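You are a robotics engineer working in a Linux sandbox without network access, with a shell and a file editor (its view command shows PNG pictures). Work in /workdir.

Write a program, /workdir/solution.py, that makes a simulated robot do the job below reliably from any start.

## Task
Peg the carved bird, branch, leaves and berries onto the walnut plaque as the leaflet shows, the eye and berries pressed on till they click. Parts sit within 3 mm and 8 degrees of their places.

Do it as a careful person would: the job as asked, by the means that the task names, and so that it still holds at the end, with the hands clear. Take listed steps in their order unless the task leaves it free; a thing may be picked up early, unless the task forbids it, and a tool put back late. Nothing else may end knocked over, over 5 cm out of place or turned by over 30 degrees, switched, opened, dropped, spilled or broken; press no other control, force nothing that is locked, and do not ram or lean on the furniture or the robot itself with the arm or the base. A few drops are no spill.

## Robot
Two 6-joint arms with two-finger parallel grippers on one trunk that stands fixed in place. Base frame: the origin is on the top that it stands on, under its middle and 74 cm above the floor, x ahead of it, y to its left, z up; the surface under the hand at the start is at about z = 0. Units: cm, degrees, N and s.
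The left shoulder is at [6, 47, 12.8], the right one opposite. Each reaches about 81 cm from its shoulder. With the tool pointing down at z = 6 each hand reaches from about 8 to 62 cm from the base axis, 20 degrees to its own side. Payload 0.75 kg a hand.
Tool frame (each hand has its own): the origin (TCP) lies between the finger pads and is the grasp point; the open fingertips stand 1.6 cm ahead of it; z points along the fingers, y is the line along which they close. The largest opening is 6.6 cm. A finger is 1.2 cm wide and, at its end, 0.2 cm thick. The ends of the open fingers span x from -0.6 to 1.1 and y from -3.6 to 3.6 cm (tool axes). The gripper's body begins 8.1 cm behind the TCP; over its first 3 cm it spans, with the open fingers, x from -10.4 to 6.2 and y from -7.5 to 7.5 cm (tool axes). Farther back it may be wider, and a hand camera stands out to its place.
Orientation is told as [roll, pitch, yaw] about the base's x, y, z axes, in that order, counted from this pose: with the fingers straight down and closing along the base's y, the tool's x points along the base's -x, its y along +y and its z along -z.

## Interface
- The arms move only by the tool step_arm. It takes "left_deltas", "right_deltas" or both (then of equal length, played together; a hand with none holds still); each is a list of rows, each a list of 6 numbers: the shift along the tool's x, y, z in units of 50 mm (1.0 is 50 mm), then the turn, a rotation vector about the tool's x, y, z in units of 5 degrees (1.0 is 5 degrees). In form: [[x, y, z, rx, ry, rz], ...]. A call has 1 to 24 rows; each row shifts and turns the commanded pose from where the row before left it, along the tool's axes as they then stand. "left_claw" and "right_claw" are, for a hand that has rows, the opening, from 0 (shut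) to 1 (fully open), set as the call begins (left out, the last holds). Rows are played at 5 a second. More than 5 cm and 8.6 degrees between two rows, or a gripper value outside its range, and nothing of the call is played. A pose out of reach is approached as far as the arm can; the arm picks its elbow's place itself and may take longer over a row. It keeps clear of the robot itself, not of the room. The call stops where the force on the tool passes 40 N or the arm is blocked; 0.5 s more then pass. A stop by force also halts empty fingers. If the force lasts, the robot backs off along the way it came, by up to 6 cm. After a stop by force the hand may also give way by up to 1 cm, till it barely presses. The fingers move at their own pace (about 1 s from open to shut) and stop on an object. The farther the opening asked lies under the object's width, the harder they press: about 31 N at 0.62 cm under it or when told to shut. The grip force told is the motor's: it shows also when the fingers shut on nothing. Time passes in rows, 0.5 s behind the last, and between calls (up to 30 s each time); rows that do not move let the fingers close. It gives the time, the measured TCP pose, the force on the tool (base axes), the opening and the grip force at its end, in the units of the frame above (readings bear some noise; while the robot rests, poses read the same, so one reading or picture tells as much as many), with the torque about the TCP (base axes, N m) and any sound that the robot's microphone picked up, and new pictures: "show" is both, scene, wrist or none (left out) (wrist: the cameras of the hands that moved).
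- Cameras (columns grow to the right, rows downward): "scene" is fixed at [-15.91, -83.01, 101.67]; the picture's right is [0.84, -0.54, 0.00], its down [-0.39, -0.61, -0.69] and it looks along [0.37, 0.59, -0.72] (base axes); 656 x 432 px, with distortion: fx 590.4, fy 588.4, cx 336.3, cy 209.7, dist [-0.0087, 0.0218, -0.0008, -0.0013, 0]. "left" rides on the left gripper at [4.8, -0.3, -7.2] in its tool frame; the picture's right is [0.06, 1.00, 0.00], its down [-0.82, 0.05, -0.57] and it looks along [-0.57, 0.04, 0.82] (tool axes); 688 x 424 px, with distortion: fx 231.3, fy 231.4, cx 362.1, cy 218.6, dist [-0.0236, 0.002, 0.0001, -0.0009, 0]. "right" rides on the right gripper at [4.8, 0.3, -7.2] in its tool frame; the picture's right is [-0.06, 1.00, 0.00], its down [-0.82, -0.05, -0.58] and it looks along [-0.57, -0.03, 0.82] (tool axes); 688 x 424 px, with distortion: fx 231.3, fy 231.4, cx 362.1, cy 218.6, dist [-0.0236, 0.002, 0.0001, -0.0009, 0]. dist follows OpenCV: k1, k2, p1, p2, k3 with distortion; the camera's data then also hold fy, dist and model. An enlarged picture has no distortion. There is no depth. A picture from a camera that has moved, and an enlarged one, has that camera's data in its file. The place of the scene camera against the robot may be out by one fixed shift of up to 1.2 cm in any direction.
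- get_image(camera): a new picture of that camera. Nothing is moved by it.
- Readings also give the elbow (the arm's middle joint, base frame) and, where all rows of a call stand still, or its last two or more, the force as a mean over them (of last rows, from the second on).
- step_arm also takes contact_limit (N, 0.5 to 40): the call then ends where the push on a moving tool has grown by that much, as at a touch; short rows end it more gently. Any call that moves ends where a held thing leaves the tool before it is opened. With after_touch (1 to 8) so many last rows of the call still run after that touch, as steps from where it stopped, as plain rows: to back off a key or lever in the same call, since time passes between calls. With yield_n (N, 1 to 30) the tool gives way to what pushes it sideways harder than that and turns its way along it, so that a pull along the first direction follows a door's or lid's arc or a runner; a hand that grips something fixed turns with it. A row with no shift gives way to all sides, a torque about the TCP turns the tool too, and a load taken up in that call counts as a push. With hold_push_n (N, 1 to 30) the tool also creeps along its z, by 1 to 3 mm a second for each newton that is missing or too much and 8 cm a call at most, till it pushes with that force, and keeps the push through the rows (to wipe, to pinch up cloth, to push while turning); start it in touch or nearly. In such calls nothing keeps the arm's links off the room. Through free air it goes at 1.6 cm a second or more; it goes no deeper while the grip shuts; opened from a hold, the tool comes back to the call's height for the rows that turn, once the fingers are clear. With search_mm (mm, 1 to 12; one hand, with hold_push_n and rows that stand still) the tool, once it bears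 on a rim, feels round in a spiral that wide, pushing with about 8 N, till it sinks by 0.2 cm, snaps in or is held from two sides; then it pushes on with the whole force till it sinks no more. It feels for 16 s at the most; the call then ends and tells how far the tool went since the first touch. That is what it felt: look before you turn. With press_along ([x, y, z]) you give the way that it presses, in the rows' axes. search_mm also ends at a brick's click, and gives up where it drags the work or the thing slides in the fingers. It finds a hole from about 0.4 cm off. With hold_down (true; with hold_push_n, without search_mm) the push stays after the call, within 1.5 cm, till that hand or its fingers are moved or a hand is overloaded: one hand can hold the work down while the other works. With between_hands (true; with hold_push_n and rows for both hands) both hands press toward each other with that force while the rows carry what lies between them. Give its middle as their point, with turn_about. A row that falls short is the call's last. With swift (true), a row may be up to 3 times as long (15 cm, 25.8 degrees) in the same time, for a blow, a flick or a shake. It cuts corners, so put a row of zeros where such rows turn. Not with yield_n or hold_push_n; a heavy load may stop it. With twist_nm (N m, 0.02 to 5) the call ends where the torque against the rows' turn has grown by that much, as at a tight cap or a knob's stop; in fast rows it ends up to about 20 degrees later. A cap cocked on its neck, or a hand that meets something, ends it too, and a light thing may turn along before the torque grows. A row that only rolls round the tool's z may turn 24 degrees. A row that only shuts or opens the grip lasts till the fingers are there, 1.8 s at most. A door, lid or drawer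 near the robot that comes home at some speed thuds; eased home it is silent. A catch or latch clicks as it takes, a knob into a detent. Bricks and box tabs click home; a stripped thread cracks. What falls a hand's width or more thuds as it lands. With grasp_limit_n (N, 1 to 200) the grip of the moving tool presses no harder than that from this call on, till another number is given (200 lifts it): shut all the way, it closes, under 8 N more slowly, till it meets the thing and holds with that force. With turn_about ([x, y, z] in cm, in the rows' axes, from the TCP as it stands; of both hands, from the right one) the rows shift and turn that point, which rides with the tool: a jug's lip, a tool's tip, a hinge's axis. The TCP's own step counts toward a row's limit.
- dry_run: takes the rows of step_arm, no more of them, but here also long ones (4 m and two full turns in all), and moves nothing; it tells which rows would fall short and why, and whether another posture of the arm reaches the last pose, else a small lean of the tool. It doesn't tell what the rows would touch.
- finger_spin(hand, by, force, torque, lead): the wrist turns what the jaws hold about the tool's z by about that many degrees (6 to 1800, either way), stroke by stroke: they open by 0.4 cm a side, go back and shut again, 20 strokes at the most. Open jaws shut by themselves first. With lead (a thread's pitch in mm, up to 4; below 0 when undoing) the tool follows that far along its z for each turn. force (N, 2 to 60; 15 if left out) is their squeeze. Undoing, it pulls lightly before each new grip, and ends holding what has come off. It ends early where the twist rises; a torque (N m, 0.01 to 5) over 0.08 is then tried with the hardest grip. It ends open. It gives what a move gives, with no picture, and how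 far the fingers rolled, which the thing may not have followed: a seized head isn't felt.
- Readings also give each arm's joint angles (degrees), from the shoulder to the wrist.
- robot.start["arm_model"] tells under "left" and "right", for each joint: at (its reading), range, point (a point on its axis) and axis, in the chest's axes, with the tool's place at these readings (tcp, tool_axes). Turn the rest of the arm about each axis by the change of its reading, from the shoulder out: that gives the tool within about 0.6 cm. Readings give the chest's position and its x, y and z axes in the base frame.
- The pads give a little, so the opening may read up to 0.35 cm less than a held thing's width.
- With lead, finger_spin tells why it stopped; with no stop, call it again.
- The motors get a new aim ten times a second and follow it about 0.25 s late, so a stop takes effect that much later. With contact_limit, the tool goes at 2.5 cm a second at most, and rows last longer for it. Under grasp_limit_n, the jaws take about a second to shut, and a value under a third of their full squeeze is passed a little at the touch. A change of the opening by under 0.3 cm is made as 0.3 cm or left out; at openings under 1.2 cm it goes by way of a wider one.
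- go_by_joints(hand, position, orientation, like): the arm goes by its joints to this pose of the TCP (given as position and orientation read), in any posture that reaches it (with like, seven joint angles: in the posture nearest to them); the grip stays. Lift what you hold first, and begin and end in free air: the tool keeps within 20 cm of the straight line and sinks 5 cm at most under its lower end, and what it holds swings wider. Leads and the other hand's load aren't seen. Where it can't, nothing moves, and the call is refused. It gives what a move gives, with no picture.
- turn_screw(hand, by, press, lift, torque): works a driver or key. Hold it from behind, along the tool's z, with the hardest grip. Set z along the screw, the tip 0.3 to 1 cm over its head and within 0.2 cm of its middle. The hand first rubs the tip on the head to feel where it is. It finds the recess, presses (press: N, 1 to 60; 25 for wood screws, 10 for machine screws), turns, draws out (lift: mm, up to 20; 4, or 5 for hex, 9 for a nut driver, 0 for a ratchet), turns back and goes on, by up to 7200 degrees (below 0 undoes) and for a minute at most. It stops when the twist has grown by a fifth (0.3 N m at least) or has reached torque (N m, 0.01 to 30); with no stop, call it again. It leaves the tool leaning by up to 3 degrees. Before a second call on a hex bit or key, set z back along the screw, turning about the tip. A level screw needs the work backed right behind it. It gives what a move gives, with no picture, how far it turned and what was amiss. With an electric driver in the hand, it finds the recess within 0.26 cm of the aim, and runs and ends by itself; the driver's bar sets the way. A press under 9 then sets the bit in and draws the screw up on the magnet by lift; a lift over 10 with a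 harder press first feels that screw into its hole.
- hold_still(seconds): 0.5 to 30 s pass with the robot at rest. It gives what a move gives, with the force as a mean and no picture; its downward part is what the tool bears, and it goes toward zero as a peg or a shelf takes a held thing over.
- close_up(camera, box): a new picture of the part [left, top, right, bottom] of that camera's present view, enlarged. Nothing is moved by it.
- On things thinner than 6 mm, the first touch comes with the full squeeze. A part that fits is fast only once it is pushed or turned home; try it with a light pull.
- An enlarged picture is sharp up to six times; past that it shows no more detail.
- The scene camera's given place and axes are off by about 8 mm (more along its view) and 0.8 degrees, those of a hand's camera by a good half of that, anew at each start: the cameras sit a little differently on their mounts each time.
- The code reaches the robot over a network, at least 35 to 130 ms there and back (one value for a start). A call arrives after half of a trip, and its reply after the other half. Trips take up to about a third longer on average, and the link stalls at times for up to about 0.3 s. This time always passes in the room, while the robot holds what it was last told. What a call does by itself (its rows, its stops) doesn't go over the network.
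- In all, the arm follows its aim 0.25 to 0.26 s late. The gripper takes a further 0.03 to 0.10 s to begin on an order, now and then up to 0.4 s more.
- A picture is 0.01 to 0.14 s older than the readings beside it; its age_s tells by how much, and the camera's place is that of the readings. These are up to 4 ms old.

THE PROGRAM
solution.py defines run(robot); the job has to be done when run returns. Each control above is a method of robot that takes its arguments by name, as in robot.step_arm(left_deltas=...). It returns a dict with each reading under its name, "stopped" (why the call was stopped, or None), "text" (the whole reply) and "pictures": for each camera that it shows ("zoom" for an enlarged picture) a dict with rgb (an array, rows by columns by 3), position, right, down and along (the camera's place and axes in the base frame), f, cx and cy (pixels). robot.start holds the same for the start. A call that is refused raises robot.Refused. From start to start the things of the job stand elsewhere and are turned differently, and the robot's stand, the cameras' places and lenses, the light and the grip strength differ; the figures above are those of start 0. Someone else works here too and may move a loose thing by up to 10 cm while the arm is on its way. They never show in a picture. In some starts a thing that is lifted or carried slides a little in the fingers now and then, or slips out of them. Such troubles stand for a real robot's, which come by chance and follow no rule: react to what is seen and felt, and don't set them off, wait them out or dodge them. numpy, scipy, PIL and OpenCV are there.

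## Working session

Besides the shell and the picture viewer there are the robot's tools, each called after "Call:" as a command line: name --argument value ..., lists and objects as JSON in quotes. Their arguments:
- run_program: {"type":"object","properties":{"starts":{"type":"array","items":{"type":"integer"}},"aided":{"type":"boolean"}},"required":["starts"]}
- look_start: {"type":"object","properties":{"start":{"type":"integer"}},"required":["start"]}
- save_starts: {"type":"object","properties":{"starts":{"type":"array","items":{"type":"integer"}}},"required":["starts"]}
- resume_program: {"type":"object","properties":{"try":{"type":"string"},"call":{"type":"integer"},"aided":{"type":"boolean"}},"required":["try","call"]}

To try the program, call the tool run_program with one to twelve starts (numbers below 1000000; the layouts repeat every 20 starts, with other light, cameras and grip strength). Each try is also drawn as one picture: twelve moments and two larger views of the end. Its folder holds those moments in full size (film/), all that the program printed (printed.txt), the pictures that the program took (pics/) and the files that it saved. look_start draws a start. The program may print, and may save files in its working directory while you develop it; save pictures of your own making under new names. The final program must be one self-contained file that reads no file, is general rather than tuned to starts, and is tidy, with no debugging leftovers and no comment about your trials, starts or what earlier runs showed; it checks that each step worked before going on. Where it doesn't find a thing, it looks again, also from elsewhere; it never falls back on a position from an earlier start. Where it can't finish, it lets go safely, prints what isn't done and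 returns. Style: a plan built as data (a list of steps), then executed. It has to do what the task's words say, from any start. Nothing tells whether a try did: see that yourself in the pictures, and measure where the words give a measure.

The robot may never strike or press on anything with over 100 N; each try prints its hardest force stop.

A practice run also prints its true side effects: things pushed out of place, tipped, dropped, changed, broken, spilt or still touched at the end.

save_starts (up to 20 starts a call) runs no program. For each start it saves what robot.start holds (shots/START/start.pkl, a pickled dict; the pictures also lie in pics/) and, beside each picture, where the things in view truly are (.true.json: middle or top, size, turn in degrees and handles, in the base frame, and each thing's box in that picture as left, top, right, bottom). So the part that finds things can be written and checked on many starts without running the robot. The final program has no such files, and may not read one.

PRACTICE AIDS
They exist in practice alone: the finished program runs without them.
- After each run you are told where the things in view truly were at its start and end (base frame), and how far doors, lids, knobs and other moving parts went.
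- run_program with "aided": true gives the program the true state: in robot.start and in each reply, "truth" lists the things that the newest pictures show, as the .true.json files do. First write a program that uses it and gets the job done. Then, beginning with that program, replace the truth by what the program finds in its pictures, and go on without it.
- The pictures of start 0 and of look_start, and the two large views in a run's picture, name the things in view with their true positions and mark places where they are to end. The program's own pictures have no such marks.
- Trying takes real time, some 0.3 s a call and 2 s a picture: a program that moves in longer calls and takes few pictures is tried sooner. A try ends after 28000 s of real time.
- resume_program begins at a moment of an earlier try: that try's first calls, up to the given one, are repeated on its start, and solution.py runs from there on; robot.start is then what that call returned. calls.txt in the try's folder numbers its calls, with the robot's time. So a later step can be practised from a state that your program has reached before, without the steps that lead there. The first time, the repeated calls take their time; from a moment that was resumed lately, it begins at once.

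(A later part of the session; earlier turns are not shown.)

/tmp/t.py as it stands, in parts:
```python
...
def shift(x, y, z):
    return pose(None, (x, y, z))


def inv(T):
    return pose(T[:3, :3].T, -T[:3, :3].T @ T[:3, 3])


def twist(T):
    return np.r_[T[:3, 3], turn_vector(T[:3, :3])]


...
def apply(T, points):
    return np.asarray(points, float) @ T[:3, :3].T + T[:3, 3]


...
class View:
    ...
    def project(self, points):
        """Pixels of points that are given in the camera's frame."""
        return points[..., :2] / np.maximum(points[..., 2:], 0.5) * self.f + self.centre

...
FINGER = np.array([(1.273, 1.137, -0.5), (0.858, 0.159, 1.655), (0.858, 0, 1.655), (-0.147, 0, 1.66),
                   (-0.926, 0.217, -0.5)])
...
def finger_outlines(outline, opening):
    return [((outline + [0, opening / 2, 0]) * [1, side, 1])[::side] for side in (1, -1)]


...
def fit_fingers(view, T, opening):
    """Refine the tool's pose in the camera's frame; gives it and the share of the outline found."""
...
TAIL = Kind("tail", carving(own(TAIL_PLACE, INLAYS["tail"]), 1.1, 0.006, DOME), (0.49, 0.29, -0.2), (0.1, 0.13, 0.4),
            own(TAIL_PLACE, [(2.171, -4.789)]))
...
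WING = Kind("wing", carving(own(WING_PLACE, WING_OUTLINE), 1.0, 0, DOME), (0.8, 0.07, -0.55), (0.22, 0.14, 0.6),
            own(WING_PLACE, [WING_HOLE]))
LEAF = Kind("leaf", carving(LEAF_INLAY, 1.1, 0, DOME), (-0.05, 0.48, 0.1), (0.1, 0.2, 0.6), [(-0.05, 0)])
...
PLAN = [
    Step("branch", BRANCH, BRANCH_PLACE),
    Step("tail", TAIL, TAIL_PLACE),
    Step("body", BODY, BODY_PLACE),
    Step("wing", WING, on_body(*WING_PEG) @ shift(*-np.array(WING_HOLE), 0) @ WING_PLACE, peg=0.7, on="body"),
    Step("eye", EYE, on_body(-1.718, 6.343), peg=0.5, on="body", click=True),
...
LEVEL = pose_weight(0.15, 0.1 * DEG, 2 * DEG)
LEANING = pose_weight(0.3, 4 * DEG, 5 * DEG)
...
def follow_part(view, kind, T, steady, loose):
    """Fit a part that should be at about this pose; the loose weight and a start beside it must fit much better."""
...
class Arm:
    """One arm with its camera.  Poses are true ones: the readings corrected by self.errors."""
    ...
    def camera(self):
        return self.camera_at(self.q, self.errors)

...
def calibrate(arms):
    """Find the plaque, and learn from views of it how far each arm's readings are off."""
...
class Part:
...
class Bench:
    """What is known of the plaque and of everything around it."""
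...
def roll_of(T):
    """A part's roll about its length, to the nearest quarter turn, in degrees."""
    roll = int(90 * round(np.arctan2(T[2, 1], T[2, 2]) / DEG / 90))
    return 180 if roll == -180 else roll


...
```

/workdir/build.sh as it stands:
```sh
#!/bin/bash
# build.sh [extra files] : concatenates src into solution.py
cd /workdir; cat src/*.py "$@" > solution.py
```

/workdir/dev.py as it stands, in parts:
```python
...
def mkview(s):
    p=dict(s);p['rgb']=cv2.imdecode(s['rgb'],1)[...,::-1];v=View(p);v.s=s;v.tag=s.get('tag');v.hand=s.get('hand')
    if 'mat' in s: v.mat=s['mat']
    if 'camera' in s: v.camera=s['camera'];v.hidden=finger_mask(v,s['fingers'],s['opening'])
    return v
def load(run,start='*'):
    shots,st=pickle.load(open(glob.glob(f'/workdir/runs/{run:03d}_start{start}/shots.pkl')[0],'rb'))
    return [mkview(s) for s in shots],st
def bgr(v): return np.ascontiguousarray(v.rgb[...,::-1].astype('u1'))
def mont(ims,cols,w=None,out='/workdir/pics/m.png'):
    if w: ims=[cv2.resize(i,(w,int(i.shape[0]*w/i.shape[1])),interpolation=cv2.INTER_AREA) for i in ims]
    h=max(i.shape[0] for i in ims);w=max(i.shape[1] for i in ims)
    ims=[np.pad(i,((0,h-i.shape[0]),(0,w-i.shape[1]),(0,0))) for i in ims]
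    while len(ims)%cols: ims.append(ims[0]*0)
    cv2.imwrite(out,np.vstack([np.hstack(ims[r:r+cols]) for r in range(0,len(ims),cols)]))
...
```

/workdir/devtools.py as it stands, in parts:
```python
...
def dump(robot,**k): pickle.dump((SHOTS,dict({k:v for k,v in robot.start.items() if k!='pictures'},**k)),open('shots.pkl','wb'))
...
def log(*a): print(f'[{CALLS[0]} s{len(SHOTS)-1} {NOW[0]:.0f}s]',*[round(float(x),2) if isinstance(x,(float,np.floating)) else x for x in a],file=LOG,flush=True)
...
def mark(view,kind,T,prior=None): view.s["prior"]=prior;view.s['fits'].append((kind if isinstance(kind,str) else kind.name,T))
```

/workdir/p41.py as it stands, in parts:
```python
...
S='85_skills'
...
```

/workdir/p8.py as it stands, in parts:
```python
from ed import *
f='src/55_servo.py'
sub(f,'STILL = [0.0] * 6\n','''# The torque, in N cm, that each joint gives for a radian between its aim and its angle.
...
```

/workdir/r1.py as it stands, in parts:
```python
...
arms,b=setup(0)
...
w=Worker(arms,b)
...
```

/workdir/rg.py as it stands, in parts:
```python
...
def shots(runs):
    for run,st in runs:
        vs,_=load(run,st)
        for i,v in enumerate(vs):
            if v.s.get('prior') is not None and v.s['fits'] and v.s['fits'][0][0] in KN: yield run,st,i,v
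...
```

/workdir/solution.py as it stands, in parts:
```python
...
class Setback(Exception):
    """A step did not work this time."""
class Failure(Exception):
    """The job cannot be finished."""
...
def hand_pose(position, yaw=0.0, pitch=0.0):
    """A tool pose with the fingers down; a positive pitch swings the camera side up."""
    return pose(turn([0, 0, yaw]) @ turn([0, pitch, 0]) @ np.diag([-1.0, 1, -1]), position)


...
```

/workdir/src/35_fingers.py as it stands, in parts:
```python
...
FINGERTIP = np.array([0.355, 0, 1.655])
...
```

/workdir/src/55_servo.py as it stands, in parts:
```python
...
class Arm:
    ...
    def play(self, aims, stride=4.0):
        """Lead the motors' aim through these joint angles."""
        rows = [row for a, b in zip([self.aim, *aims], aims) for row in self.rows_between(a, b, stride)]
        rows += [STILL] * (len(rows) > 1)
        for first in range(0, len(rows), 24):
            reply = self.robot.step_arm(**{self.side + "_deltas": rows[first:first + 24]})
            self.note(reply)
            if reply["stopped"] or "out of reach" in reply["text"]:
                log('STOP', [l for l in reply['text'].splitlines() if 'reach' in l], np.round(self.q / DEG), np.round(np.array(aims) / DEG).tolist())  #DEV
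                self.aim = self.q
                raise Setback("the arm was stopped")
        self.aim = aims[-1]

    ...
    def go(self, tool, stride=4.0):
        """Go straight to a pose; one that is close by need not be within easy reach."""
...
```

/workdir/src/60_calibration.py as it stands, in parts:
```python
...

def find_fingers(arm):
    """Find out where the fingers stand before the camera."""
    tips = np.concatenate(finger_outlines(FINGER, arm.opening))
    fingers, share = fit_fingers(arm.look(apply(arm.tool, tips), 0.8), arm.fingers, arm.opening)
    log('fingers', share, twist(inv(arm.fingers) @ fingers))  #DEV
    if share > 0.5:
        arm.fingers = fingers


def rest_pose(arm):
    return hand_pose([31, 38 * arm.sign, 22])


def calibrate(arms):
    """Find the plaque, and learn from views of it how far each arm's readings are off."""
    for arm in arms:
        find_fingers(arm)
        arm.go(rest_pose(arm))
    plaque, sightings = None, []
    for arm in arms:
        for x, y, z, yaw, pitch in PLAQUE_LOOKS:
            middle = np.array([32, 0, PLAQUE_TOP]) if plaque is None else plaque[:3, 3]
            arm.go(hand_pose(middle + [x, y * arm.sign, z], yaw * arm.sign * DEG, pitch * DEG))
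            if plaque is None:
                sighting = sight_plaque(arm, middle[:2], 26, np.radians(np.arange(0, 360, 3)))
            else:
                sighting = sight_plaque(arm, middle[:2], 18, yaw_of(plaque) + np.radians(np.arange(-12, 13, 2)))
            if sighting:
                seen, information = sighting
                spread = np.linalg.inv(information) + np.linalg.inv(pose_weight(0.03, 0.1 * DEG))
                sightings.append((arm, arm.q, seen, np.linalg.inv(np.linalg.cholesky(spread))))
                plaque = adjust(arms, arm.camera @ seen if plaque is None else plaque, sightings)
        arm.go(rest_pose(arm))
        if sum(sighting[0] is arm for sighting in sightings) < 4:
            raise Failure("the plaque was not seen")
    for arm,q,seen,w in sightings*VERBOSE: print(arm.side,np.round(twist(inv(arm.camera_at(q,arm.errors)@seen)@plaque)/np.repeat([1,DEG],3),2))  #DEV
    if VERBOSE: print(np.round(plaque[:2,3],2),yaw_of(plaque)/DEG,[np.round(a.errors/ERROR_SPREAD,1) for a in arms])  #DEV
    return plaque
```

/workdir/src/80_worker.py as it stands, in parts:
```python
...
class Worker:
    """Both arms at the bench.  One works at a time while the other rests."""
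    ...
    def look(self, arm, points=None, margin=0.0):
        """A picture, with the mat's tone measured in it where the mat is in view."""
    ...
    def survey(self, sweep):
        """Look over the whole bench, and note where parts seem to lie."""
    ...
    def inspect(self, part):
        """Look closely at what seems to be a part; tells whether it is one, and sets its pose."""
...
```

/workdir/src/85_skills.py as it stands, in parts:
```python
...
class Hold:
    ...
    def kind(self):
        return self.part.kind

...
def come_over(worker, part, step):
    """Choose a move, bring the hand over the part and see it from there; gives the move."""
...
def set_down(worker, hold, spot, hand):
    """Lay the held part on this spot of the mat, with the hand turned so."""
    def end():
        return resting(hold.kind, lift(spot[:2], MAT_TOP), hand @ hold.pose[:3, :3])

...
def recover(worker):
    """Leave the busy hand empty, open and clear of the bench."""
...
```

View /workdir/pics/a99.png

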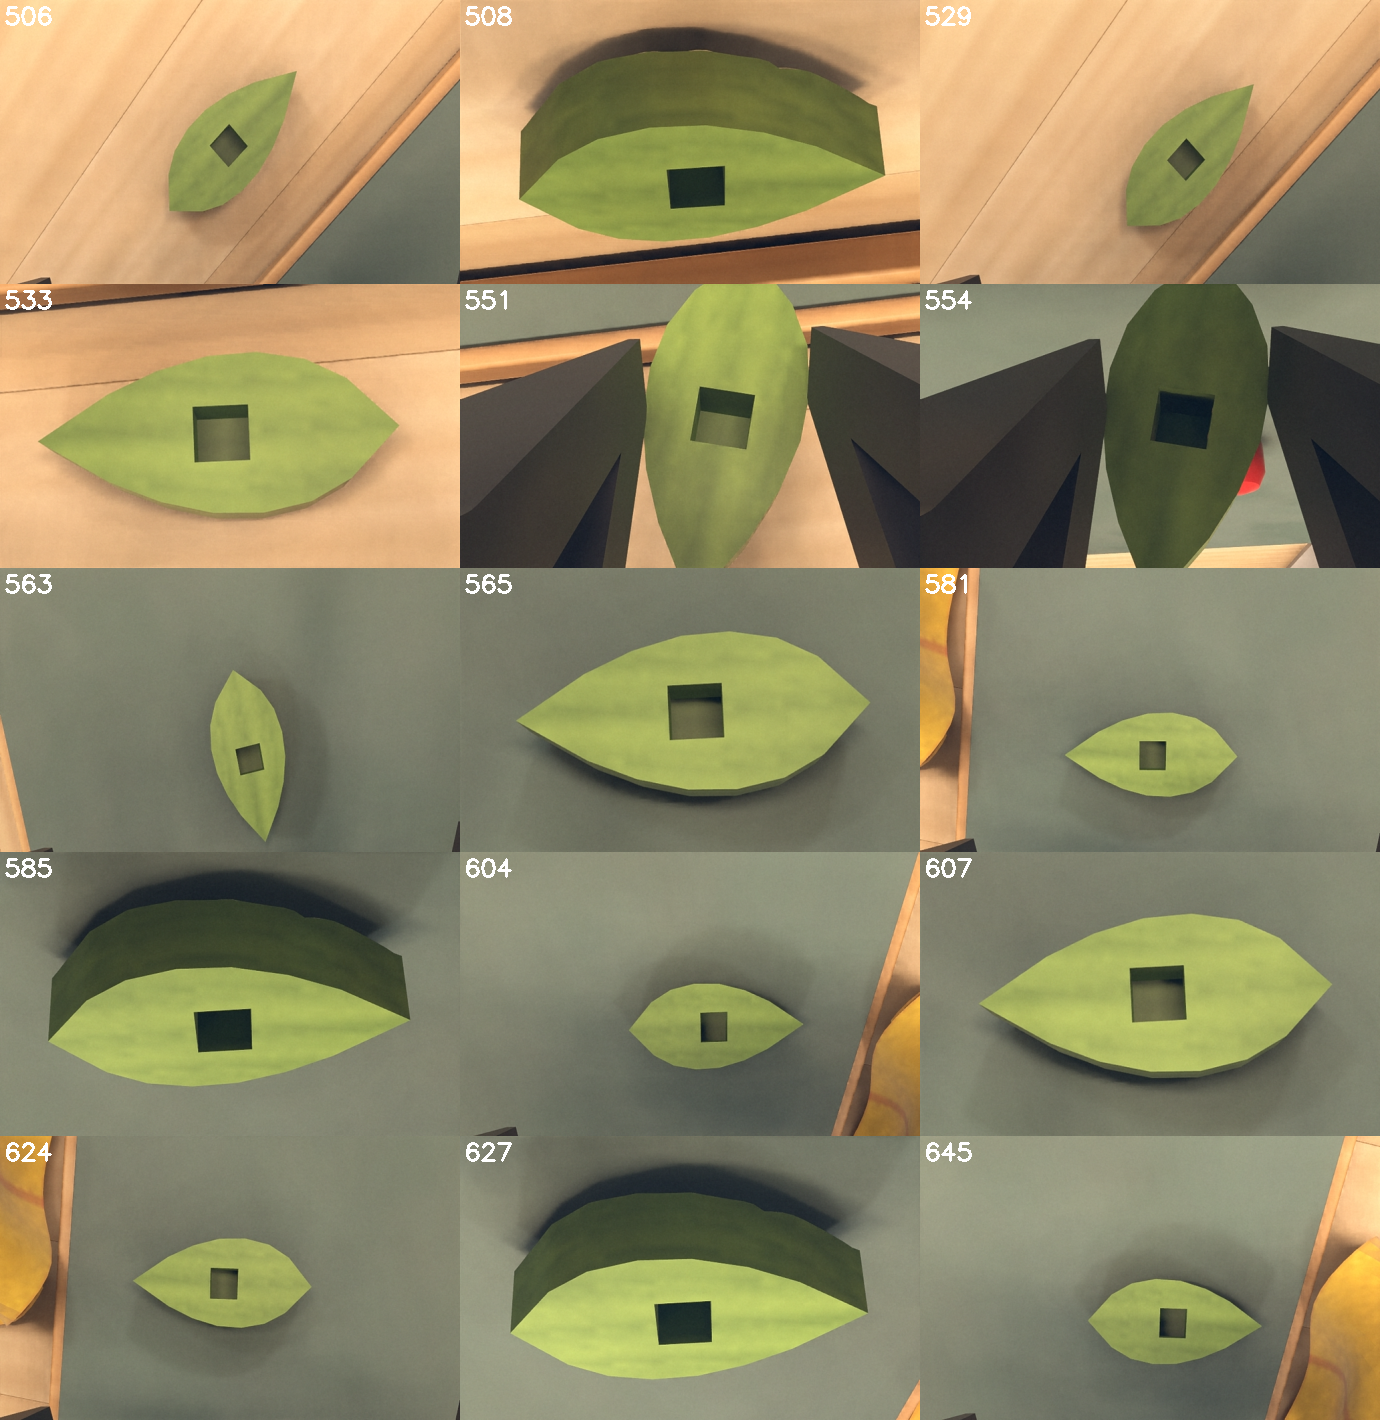

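View /workdir/pics/b99.png

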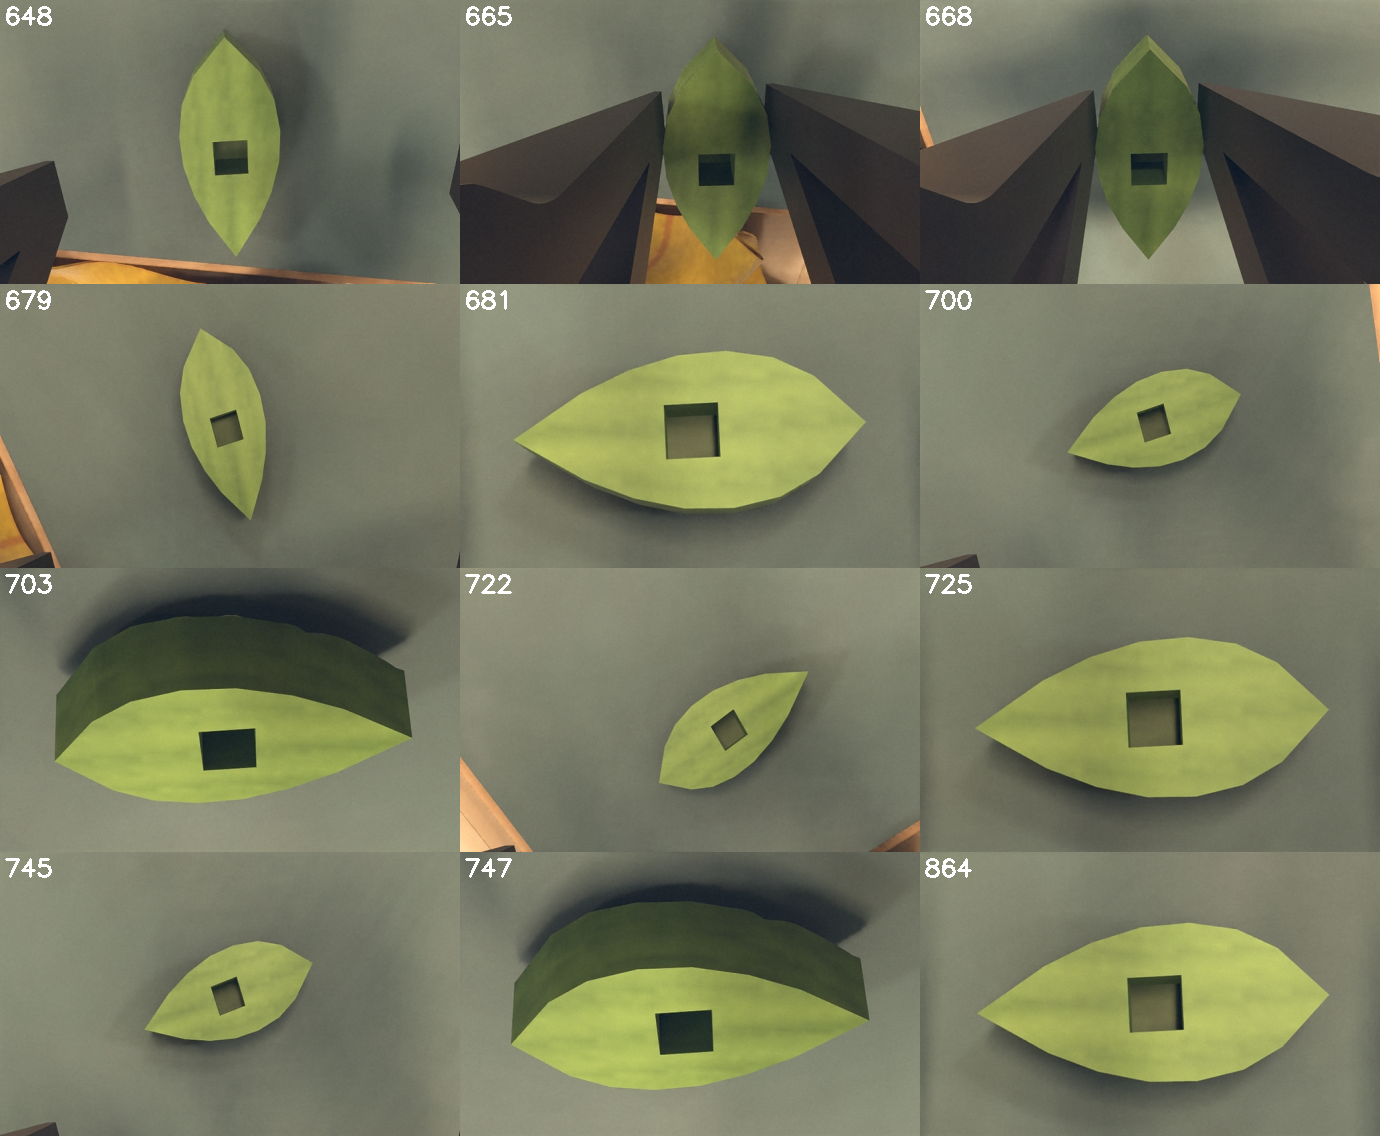

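```bash
cd /workdir && cat src/35_fingers.py && cat > e14.py <<'E'
_so=Arm.set_opening
def _set(self,opening,squeeze=None):
    if opening==0 and squeeze and EXTRA.get('part') is not None:
        part=EXTRA['part'];EXTRA.pop('part');TAG[0]='before'
        v=self.look([apply(self.tool,FINGERTIP)],3.6)
        T0=inv(v.camera)@part.pose;seen,sc=follow_part(v,part.kind,T0,LEVEL,LEANING);mark(v,part.kind,seen,T0)
        C=part.kind.shape.corners;ends=C[[C[:,0].argmin(),C[:,0].argmax()]]*[1,1,0];ends=np.r_[ends,ends+[0,0,1.1]]
        for nm,T in(('plan',part.pose),('seen',v.camera@seen)): log('   ends',nm,round(sc,2),(apply(inv(self.tool)@T,ends)-FINGERTIP).round(2).tolist())
        _so(self,opening,squeeze);TAG[0]='after';self.look([apply(self.tool,FINGERTIP)],3.6);log('   grip force',self.reply[self.side+'_finger_force'])
    else: _so(self,opening,squeeze)
Arm.set_opening=_set
_pick=pick
def pick(worker,part,move):
    EXTRA['part']=Part(part.kind,move.start);return _pick(worker,part,move)
def run(robot):
    arms=[Arm(robot,s) for s in('left','right')];w=Worker(arms,None)
    try:
        w.bench=b=Bench(calibrate(arms));w.survey(0)
        for part in [p for p in b.loose if p.kind in(LEAF,TAIL,WING) and p.score>.4]:
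            step=[s for s in PLAN if s.kind is part.kind][0] if part.kind is not WING else PLAN[1]
            if part.kind is WING: continue
            for n in range(6):
                try:
                    if not w.inspect(part): log('lost');break
                    if roll_of(part.pose)==0: log('UPRIGHT after',n);break
                    move=come_over(w,part,step);hold=pick(w,part,move)
                    set_down(w,hold,move.end[:3,3],(move.end@move.grip.tool)[:3,:3])
                except Setback as e: log('SETBACK',e);recover(w)
    except Failure as e: print(e)
    finally: dump(robot)
E
./build.sh devtools.py e14.py
```

```text
# ----------------------------------------------------------------------------- seeing the fingers
# One finger's outline as its own camera sees it, in the tool's frame, y counted from its pad.

FINGER = np.array([(1.273, 1.137, -0.5), (0.858, 0.159, 1.655), (0.858, 0, 1.655), (-0.147, 0, 1.66),
                   (-0.926, 0.217, -0.5)])
FINGERTIP = np.array([0.355, 0, 1.655])


def finger_outlines(outline, opening):
    return [((outline + [0, opening / 2, 0]) * [1, side, 1])[::side] for side in (1, -1)]


def finger_mask(view, T, opening):
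    outline = FINGER.copy()
    outline[[0, 4]] += 2.8 * (FINGER[[0, 4]] - FINGER[[1, 3]])
    mask = np.zeros_like(view.hidden)
    for corners in finger_outlines(outline, opening):
        cv2.fillPoly(mask, [np.rint(view.project(apply(T, corners))).astype(np.int32)], 1)
    return grown(mask, int(1.5 + view.f / 200))


def fit_fingers(view, T, opening):
    """Refine the tool's pose in the camera's frame; gives it and the share of the outline found."""
    edges = [(a + (b - a) * t, unit(b - a)) for corners in finger_outlines(FINGER, opening)
             for a, b in zip(corners, corners[1:]) if np.linalg.norm(b - a) > 0.5 for t in np.linspace(0.1, 0.9, 12)]
    points, tangents = map(np.array, zip(*edges))
    prior, light = T, view.rgb.mean(2)
    for reach in (70, 50, 30, 15, 8, 4, 3):
        pixels, normals = image_normals(view, T, points, tangents)
        offsets = np.arange(-reach - 4, reach + 4.1, 0.5)
        profiles = sample(light, pixels[:, None] + normals[:, None] * offsets[:, None])
        fall = -gaussian_filter1d(profiles, 2, axis=1, order=1)
        place, contrast = peak(fall, fall / (gaussian_filter1d(profiles, 2, axis=1) + 10))
        pixels = pixels + normals * (offsets[0] + 0.5 * place)[:, None]
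        good = (contrast > 0.04) & view.shows(pixels, np.zeros_like(view.hidden))
        matches = Matches(points[good], pixels[good], normals[good], np.full(good.sum(), 1.5))
        T, _ = solve_pose(view, T, matches, prior, pose_weight(0.6, 0.2 * DEG), max(1, reach / 2))
    return T, (abs(matches.errors(view, T)) < 1.5).sum() / len(points)
```

Call:
run_program --starts '[99]'

```text
start 99: the program ran to its end; ended at 289 s after 193 calls; force stops 0; side effects: none; picture: runs/047_start99/film.png
truly, at the start (base frame, cm): carved branch middle [49.2, 0.0, 2.0], turned 80.0 degrees; carved bird body middle [26.4, 19.2, 2.4], turned 91.0 degrees; carved tail middle [19.2, 33.1, 1.6], turned 101.0 degrees; carved wing middle [42.3, 30.0, 1.9], turned -78.0 degrees; carved leaf middle [27.8, -21.3, 2.0], turned -26.0 degrees; carved leaf middle [18.0, -6.0, 0.8], turned 141.0 degrees; carved leaf middle [31.2, -29.5, 2.0], turned -70.0 degrees; carved leaf middle [38.1, -18.2, 2.0], turned 143.0 degrees; eye bead middle [44.7, 12.9, 1.7], turned -155.0 degrees; wooden berry middle [45.0, -15.5, 2.0], turned 71.0 degrees; wooden berry middle [51.9, -34.3, 2.0], turned -167.0 degrees; wooden berry middle [37.7, -26.9, 2.0], turned 87.0 degrees; walnut plaque middle [32.7, 0.0, 2.6], turned -90.0 degrees; bird plaque project board middle [36.2, 0.0, 1.0], turned -90.0 degrees; duster middle [28.5, -44.2, 1.9], its own corners [[37.2, -44.5, 0.1], [25.9, -50.6, 0.1], [28.7, -39.4, 0.1], [34.9, -42.9, 3.6]], 17% lying open; leaflet middle [64.0, -0.2, 13.3], turned -91.0 degrees
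truly, at the end (base frame, cm): carved branch middle [49.2, 0.0, 2.0], turned 80.0 degrees; carved bird body middle [26.4, 19.2, 2.4], turned 91.0 degrees; carved tail middle [19.2, 33.1, 1.6], turned 101.0 degrees; carved wing middle [42.3, 30.0, 1.9], turned -77.0 degrees; carved leaf middle [27.8, -21.3, 2.0], turned -26.0 degrees; carved leaf middle [18.0, -28.5, 0.8], turned 79.0 degrees; carved leaf middle [18.0, -6.0, 0.8], turned 141.0 degrees; carved leaf middle [31.2, -29.5, 2.0], turned -70.0 degrees; carved leaf middle [38.1, -18.2, 2.0], turned 143.0 degrees; eye bead middle [44.7, 12.9, 1.7], turned -155.0 degrees; wooden berry middle [45.0, -15.5, 2.0], turned 71.0 degrees; wooden berry middle [51.9, -34.3, 2.0], turned -167.0 degrees; wooden berry middle [37.7, -26.9, 2.0], turned 87.0 degrees; duster middle [28.5, -44.2, 1.9], its own corners [[37.2, -44.5, 0.1], [25.9, -50.6, 0.1], [28.7, -39.4, 0.1], [34.9, -42.9, 3.6]], 17% lying open; walnut plaque middle [32.7, 0.0, 2.6], turned -90.0 degrees; bird plaque project board middle [36.2, 0.0, 1.0], turned -90.0 degrees
```

```bash
cd /workdir && cut -c1-200 runs/047_start99/log.txt | sed 's/  */ /g' | grep -v survey | head -70
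```

```text
[3 s0 0s] fingers 0.99 [ 0.36 0.21 0.37 0. 0. -0. ]
[5 s1 2s] fingers 0.42 [ 0.43 0.16 0.49 -0. 0. 0. ]
[59 s26 105s] inspect 0.99 leaf at [ 31.5 -29.4 2. ] yaw -69 tilt 0
[59 s26 105s] UPRIGHT after 0
[61 s27 108s] inspect 1.0 leaf at [ 38.3 -17.9 1.9] yaw 143 tilt 0
[61 s27 108s] UPRIGHT after 0
[63 s28 110s] inspect 1.0 leaf at [ 28.1 -21.2 2. ] yaw -26 tilt 0
[63 s28 110s] UPRIGHT after 0
[65 s29 112s] inspect 1.2 leaf at [ 17.3 -29.2 0.8] yaw 86 tilt 180
[65 s29 112s] MOVE leaf 1 2.64 right leaf at [ 25.1 -29.6 2.3] yaw 180 tilt 100 [ 0. -5.6 -10.1]mm [-31.3 -31.3 -86. ]deg 6.11
[67 s30 117s] track leaf 0.76 [ 1.5 -2.3 -0.1]mm [0.1 0. 0.2]deg
[80 s31 128s] ends plan 0.64 [[-0.22, -2.56, -0.55], [-0.2, 2.35, -0.54], [0.5, -2.56, 0.29], [0.52, 2.35, 0.29]]
[80 s31 128s] ends seen 0.64 [[-0.2, -2.52, -0.55], [-0.2, 2.39, -0.54], [0.52, -2.52, 0.28], [0.52, 2.39, 0.3]]
[82 s32 132s] grip force 17.8
[82 s32 132s] gripped 0.0 of 4.91 [ 0.8 -1.1 1.9]mm [ 0.3 -0.4 0.1]deg
[83 s32 134s] SETBACK the part is not between the fingers
[87 s33 140s] inspect 1.2 leaf at [ 18.1 -28.6 0.7] yaw 89 tilt 180
[87 s33 140s] MOVE leaf 1 2.75 right leaf at [ 25.4 -27. 2.3] yaw -150 tilt 90 [ 0. -12.1 -4.6]mm [-35.2 35.2 84.9]deg 6.11
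[90 s34 150s] track leaf 0.99 [ 1.7 -1.4 -0.5]mm [0. 0. 0.2]deg
[101 s35 159s] ends plan 0.98 [[0.2, 2.42, -0.55], [0.19, -2.49, -0.56], [-0.59, 2.42, 0.22], [-0.59, -2.49, 0.21]]
[101 s35 159s] ends seen 0.98 [[0.21, 2.4, -0.53], [0.2, -2.51, -0.55], [-0.58, 2.4, 0.24], [-0.59, -2.51, 0.22]]
[103 s36 163s] grip force 0.9
[103 s36 163s] gripped 0.0 of 4.91 [-1.1 0.4 1.6]mm [-0.1 0.5 0.1]deg
[104 s36 165s] SETBACK the part is not between the fingers
[108 s37 170s] inspect 1.2 leaf at [ 18.1 -28.7 0.7] yaw 89 tilt 180
[108 s37 170s] MOVE leaf 1 2.86 right leaf at [ 25.4 -27. 2.3] yaw -150 tilt 100 [ 0. -4.1 -10.6]mm [-27.4 -27.4 -86.9]deg 6.11
[110 s38 175s] track leaf 0.79 [ 1.2 -1.2 -0.8]mm [0. 0. 0.2]deg
[125 s39 188s] ends plan 0.69 [[-0.13, -2.4, -0.66], [-0.11, 2.51, -0.67], [0.51, -2.4, 0.23], [0.52, 2.51, 0.23]]
[125 s39 188s] ends seen 0.69 [[-0.09, -2.4, -0.66], [-0.06, 2.51, -0.73], [0.51, -2.39, 0.26], [0.55, 2.52, 0.19]]
[127 s40 192s] grip force 18.0
[127 s40 192s] gripped 0.0 of 4.91 [ 2.1 -1.4 2.1]mm [ 0.3 -0.3 -0.2]deg
[128 s40 194s] SETBACK the part is not between the fingers
[132 s41 200s] inspect 1.2 leaf at [ 18.9 -28.2 0.7] yaw 90 tilt 180
[132 s41 200s] MOVE leaf 1 3.2 right leaf at [ 25.4 -27. 2.3] yaw 30 tilt 100 [ 0. 4.1 -10.6]mm [ 27.4 -27.4 86.9]deg 6.11
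[135 s42 209s] track leaf 0.95 [ 0.2 0.2 -0. ]mm [-0. 0. 0.1]deg
[145 s43 217s] ends plan 0.68 [[0.12, 2.51, -0.36], [0.11, -2.4, -0.37], [0.75, 2.51, 0.54], [0.75, -2.4, 0.53]]
[145 s43 217s] ends seen 0.68 [[0.12, 2.5, -0.37], [0.12, -2.41, -0.39], [0.75, 2.49, 0.53], [0.75, -2.42, 0.51]]
[147 s44 222s] grip force 16.0
[147 s44 222s] gripped 0.0 of 4.91 [-2.7 3.1 1.9]mm [-1.4 -0.5 0.1]deg
[148 s44 224s] SETBACK the part is not between the fingers
[152 s45 230s] inspect 1.2 leaf at [ 17.8 -28.2 0.8] yaw 95 tilt 180
[152 s45 230s] MOVE leaf 1 2.71 right leaf at [ 25.4 -27. 2.3] yaw 30 tilt 100 [ 0. 11.2 -5.6]mm [ 27.4 27.4 -86.9]deg 6.11
[154 s46 235s] track leaf 0.99 [-0.5 0. 0.1]mm [-0. 0. -0.2]deg
[164 s47 243s] ends plan 1.0 [[0.29, -2.46, -0.47], [0.29, 2.45, -0.51], [-0.34, -2.45, 0.43], [-0.34, 2.46, 0.39]]
[164 s47 243s] ends seen 1.0 [[0.28, -2.46, -0.47], [0.28, 2.45, -0.52], [-0.34, -2.45, 0.43], [-0.34, 2.46, 0.39]]
[166 s48 247s] grip force 19.4
[166 s48 247s] gripped 0.0 of 4.91 [0.2 0.2 0.8]mm [ 0.5 0. -0.1]deg
[167 s48 249s] SETBACK the part is not between the fingers
[171 s49 254s] inspect 1.2 leaf at [ 18.3 -28.4 0.8] yaw 79 tilt 180
[171 s49 254s] MOVE leaf 1 4.14 right leaf at [ 25.4 -27. 2.3] yaw -150 tilt 100 [ 0. -11.1 -5.6]mm [-31.3 31.3 86. ]deg 6.11
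[173 s50 259s] track leaf 0.99 [ 0.8 -1.5 -0.2]mm [0. 0. 0.1]deg
[185 s51 270s] ends plan 0.99 [[0.22, 2.43, -0.55], [0.19, -2.48, -0.56], [-0.49, 2.43, 0.28], [-0.52, -2.48, 0.27]]
[185 s51 270s] ends seen 0.99 [[0.21, 2.38, -0.57], [0.18, -2.53, -0.58], [-0.5, 2.38, 0.27], [-0.53, -2.53, 0.26]]
[187 s52 274s] grip force 13.3
[187 s52 274s] gripped 0.0 of 4.91 [-0.8 0.6 1.4]mm [0.1 0.6 0.1]deg
[188 s52 276s] SETBACK the part is not between the fingers
[192 s53 282s] inspect 1.0 leaf at [18.1 -5.8 0.8] yaw 141 tilt 0
[192 s53 282s] UPRIGHT after 0
[195 s54 289s] inspect 0.92 tail at [19.1 33.1 1.7] yaw 32 tilt 24
[195 s54 289s] UPRIGHT after 0
```

```bash
cd /workdir && cat > fv.py <<'E'
from dev import *
vs,_=load(47,99);ims=[]
for i in (0,1,35,36,47,48):
    v=vs[i];im=bgr(v);T=v.s['fingers']
    def draw(T,col):
        for c in finger_outlines(FINGER,v.s['opening']): cv2.polylines(im,[np.rint(v.project(apply(T,c))).astype(np.int32)],False,col,1)
    draw(T,(0,255,255))
    if i<2:
        F,sh=fit_fingers(v,T,v.s['opening']);draw(F,(255,0,255));print(sh,twist(inv(T)@F))
    ims.append(im)
mont(ims,2,688)
E
python fv.py; grep -h " fingers " runs/03[0-6]*/log.txt runs/02*/log.txt | awk '{print $5}' | sort -n | uniq -c | head -30
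```

```text
0.9861111111111112 [ 0.356  0.21   0.369  0.002  0.    -0.004]
0.4166666666666667 [ 0.433  0.16   0.489 -0.     0.     0.   ]
      2 the
      1 0.54
      2 0.82
      1 0.83
      3 0.86
      1 0.9
      1 0.92
      3 0.93
      7 0.94
      8 0.96
     13 0.97
     11 0.99
     23 1.0
```

View /workdir/pics/m.png

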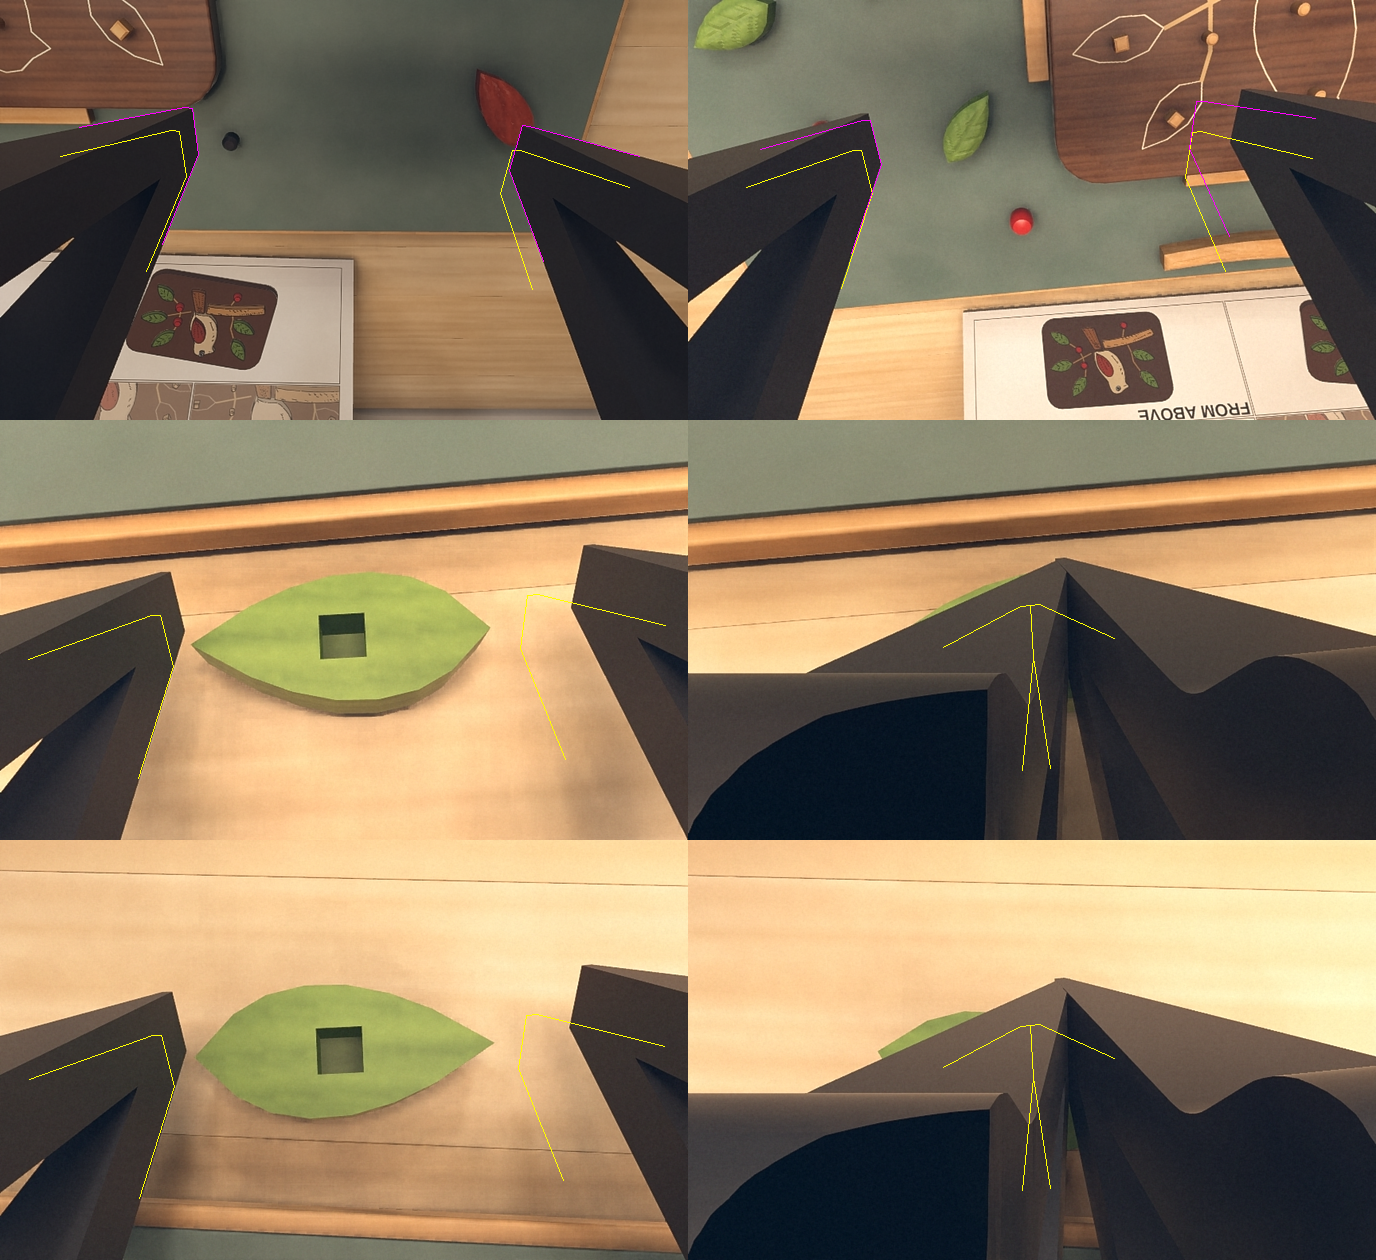

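```bash
cd /workdir && cat > ft.py <<'E'
from dev import *
import os
seen={};data=[]
for f in sorted(glob.glob('runs/0*/shots.pkl'))[::-1]:
    st=f.split('start')[1].split('/')[0]
    if st in seen: continue
    try: shots,_=pickle.load(open(f,'rb'))
    except Exception: continue
    if len(shots)<2 or 'fingers' not in shots[0] or shots[0].get('call',99)>4: continue
    seen[st]=1;data+=[(st,shots[0]),(st,shots[1])]
pickle.dump(data,open('fing.pkl','wb'));print(len(data))
STARTS=[shift(0,y,z) for y,z in ((0,0),(0.5,0.6),(-0.5,0.6),(0.5,-0.6),(-0.5,-0.6))]
rng=np.random.default_rng(0);bad1=badn=n=0;offs=[]
for st,s in data:
    v=mkview(s);T=s['fingers'];t0=time.time()
    fits=[fit_fingers(v,S@T,s['opening']) for S in STARTS];F,best=max(fits,key=lambda f:f[1]);offs.append(twist(inv(T)@F)[:3])
    if min(fits[0][1],best)<.85: print(st,s['hand'],np.round([f[1] for f in fits],2),twist(inv(T)@F)[:3].round(2),round(time.time()-t0,2))
offs=np.array(offs);print(offs.mean(0),offs.std(0),abs(offs).max(0))
E
python ft.py
```

```text
66
99 right [0.42 0.18 0.42 0.86 0.88] [ 0.97  0.54 -0.55] 0.06
38 left [0.82 0.82 0.83 0.82 0.82] [ 0.21 -0.1   0.69] 0.07
13 left [0.82 0.82 0.82 0.83 0.83] [-0.03 -0.32  0.27] 0.07
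5 right [0.54 0.53 0.51 0.9  0.9 ] [ 0.64  0.1  -0.55] 0.06
7 right [0.83 0.83 0.83 0.83 0.83] [ 0.28 -0.48 -0.59] 0.06
[-0.068  0.004  0.089] [0.451 0.289 0.465] [1.345 0.669 1.463]
```

```bash
cd /workdir && cat > ft2.py <<'E'
from dev import *
data=pickle.load(open('fing.pkl','rb'));rng=np.random.default_rng(0)
GRID=[shift(*o) for o in product((0,-0.7,0.7),(0,-0.5,0.5),(0,-0.7,0.7))]
res=[]
for st,s in data:
    v=mkview(s);op=s['opening']
    F,best=max((fit_fingers(v,S@s['fingers'],op) for S in GRID),key=lambda f:f[1])
    for k in range(4):
        T=shift(*rng.normal(0,1,3)*[.55,.4,.55])@F
        fits=[fit_fingers(v,S@T,op) for S in GRID];G,sh=max(fits,key=lambda f:f[1])
        res.append((fits[0][1],np.linalg.norm(twist(inv(F)@fits[0][0])[:3]),sh,np.linalg.norm(twist(inv(F)@G)[:3]),max([f[1] for f in fits if np.linalg.norm(twist(inv(F)@f[0])[:3])>.2],default=0)))
res=np.array(res);print(len(res),'single start wrong',(res[:,1]>.1).sum(),'grid wrong',(res[:,3]>.1).sum(),'worst err',res[:,3].max(),'least share',res[:,2].min(),'best wrong share',np.sort(res[:,4])[-6:])
E
time python ft2.py
```

```text
264 single start wrong 7 grid wrong 0 worst err 0.020353727908648422 least share 0.8333333333333334 best wrong share [0.569 0.583 0.583 0.611 0.611 0.625]
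real	1m56.754s
user	1m56.842s
sys	0m0.064s
```

```bash
cd /workdir && python - <<'E'
p='src/60_calibration.py';s=open(p).read()
a=s.index('def find_fingers');b=s.index('def calibrate')
s=s[:a]+'''def rest_pose(arm):
    return hand_pose([31, 38 * arm.sign, 22])


def find_fingers(arm):
    """Find out where the fingers stand before the camera; where they are not made out, look from elsewhere."""
    tips = np.concatenate(finger_outlines(FINGER, arm.opening))
    guesses = [shift(*offset) @ arm.fingers for offset in product((0, -0.7, 0.7), (0, -0.5, 0.5), (0, -0.7, 0.7))]
    for inward in (0, 7, 14, 0):
        view = arm.look(apply(arm.tool, tips), 1.0)
        fingers, share = max((fit_fingers(view, guess, arm.opening) for guess in guesses), key=lambda fit: fit[1])
        log('fingers', share, twist(inv(arm.fingers) @ fingers))  #DEV
        if share > 0.75:
            arm.fingers = fingers
            return
        arm.go(shift(0, -inward * arm.sign, 0) @ rest_pose(arm))
    raise Failure("the fingers were not seen")


'''+s[b:]
open(p,'w').write(s)
p='src/55_servo.py';s=open(p).read()
old='raise Setback("the arm was stopped")';assert s.count(old)==1
s=s.replace(old,'''raise Setback(f"the arm was stopped ({reply['stopped'] or 'out of reach'})")''')
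open(p,'w').write(s)
E
grep -h "REPLY [^N]" runs/03*/log.txt | cut -d']' -f2 | cut -c1-90 | sed 's/[0-9.]\+/N/g' | sort | uniq -c | sort -rn | head; python tidy.py && diff final_v3.py solution.py; cp solution.py final_v4.py
```

```text
      3  REPLY stopped in row N (left hand): the force on the tool passed its limit at N N (the r
      1  REPLY stopped in row N (right hand): the held thing left the tool; the commanded pose is 
      1  REPLY stopped in row N (right hand): the force on the tool passed its limit at N N (the 
      1  REPLY stopped in row N (left hand): the force on the tool passed its limit at N N (the 
undefined set()
unused set()
unused attrs set()
2123 lines
892c892
<                 raise Setback("the arm was stopped")
---
>                 raise Setback(f"the arm was stopped ({reply['stopped'] or 'out of reach'})")
1040,1047d1039
< def find_fingers(arm):
<     """Find out where the fingers stand before the camera."""
<     tips = np.concatenate(finger_outlines(FINGER, arm.opening))
<     fingers, share = fit_fingers(arm.look(apply(arm.tool, tips), 0.8), arm.fingers, arm.opening)
<     if share > 0.5:
<         arm.fingers = fingers
< 
< 
1049a1042,1055
> 
> 
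> def find_fingers(arm):
>     """Find out where the fingers stand before the camera; where they are not made out, look from elsewhere."""
>     tips = np.concatenate(finger_outlines(FINGER, arm.opening))
>     guesses = [shift(*offset) @ arm.fingers for offset in product((0, -0.7, 0.7), (0, -0.5, 0.5), (0, -0.7, 0.7))]
>     for inward in (0, 7, 14, 0):
>         view = arm.look(apply(arm.tool, tips), 1.0)
>         fingers, share = max((fit_fingers(view, guess, arm.opening) for guess in guesses), key=lambda fit: fit[1])
>         if share > 0.75:
>             arm.fingers = fingers
>             return
>         arm.go(shift(0, -inward * arm.sign, 0) @ rest_pose(arm))
>     raise Failure("the fingers were not seen")
```

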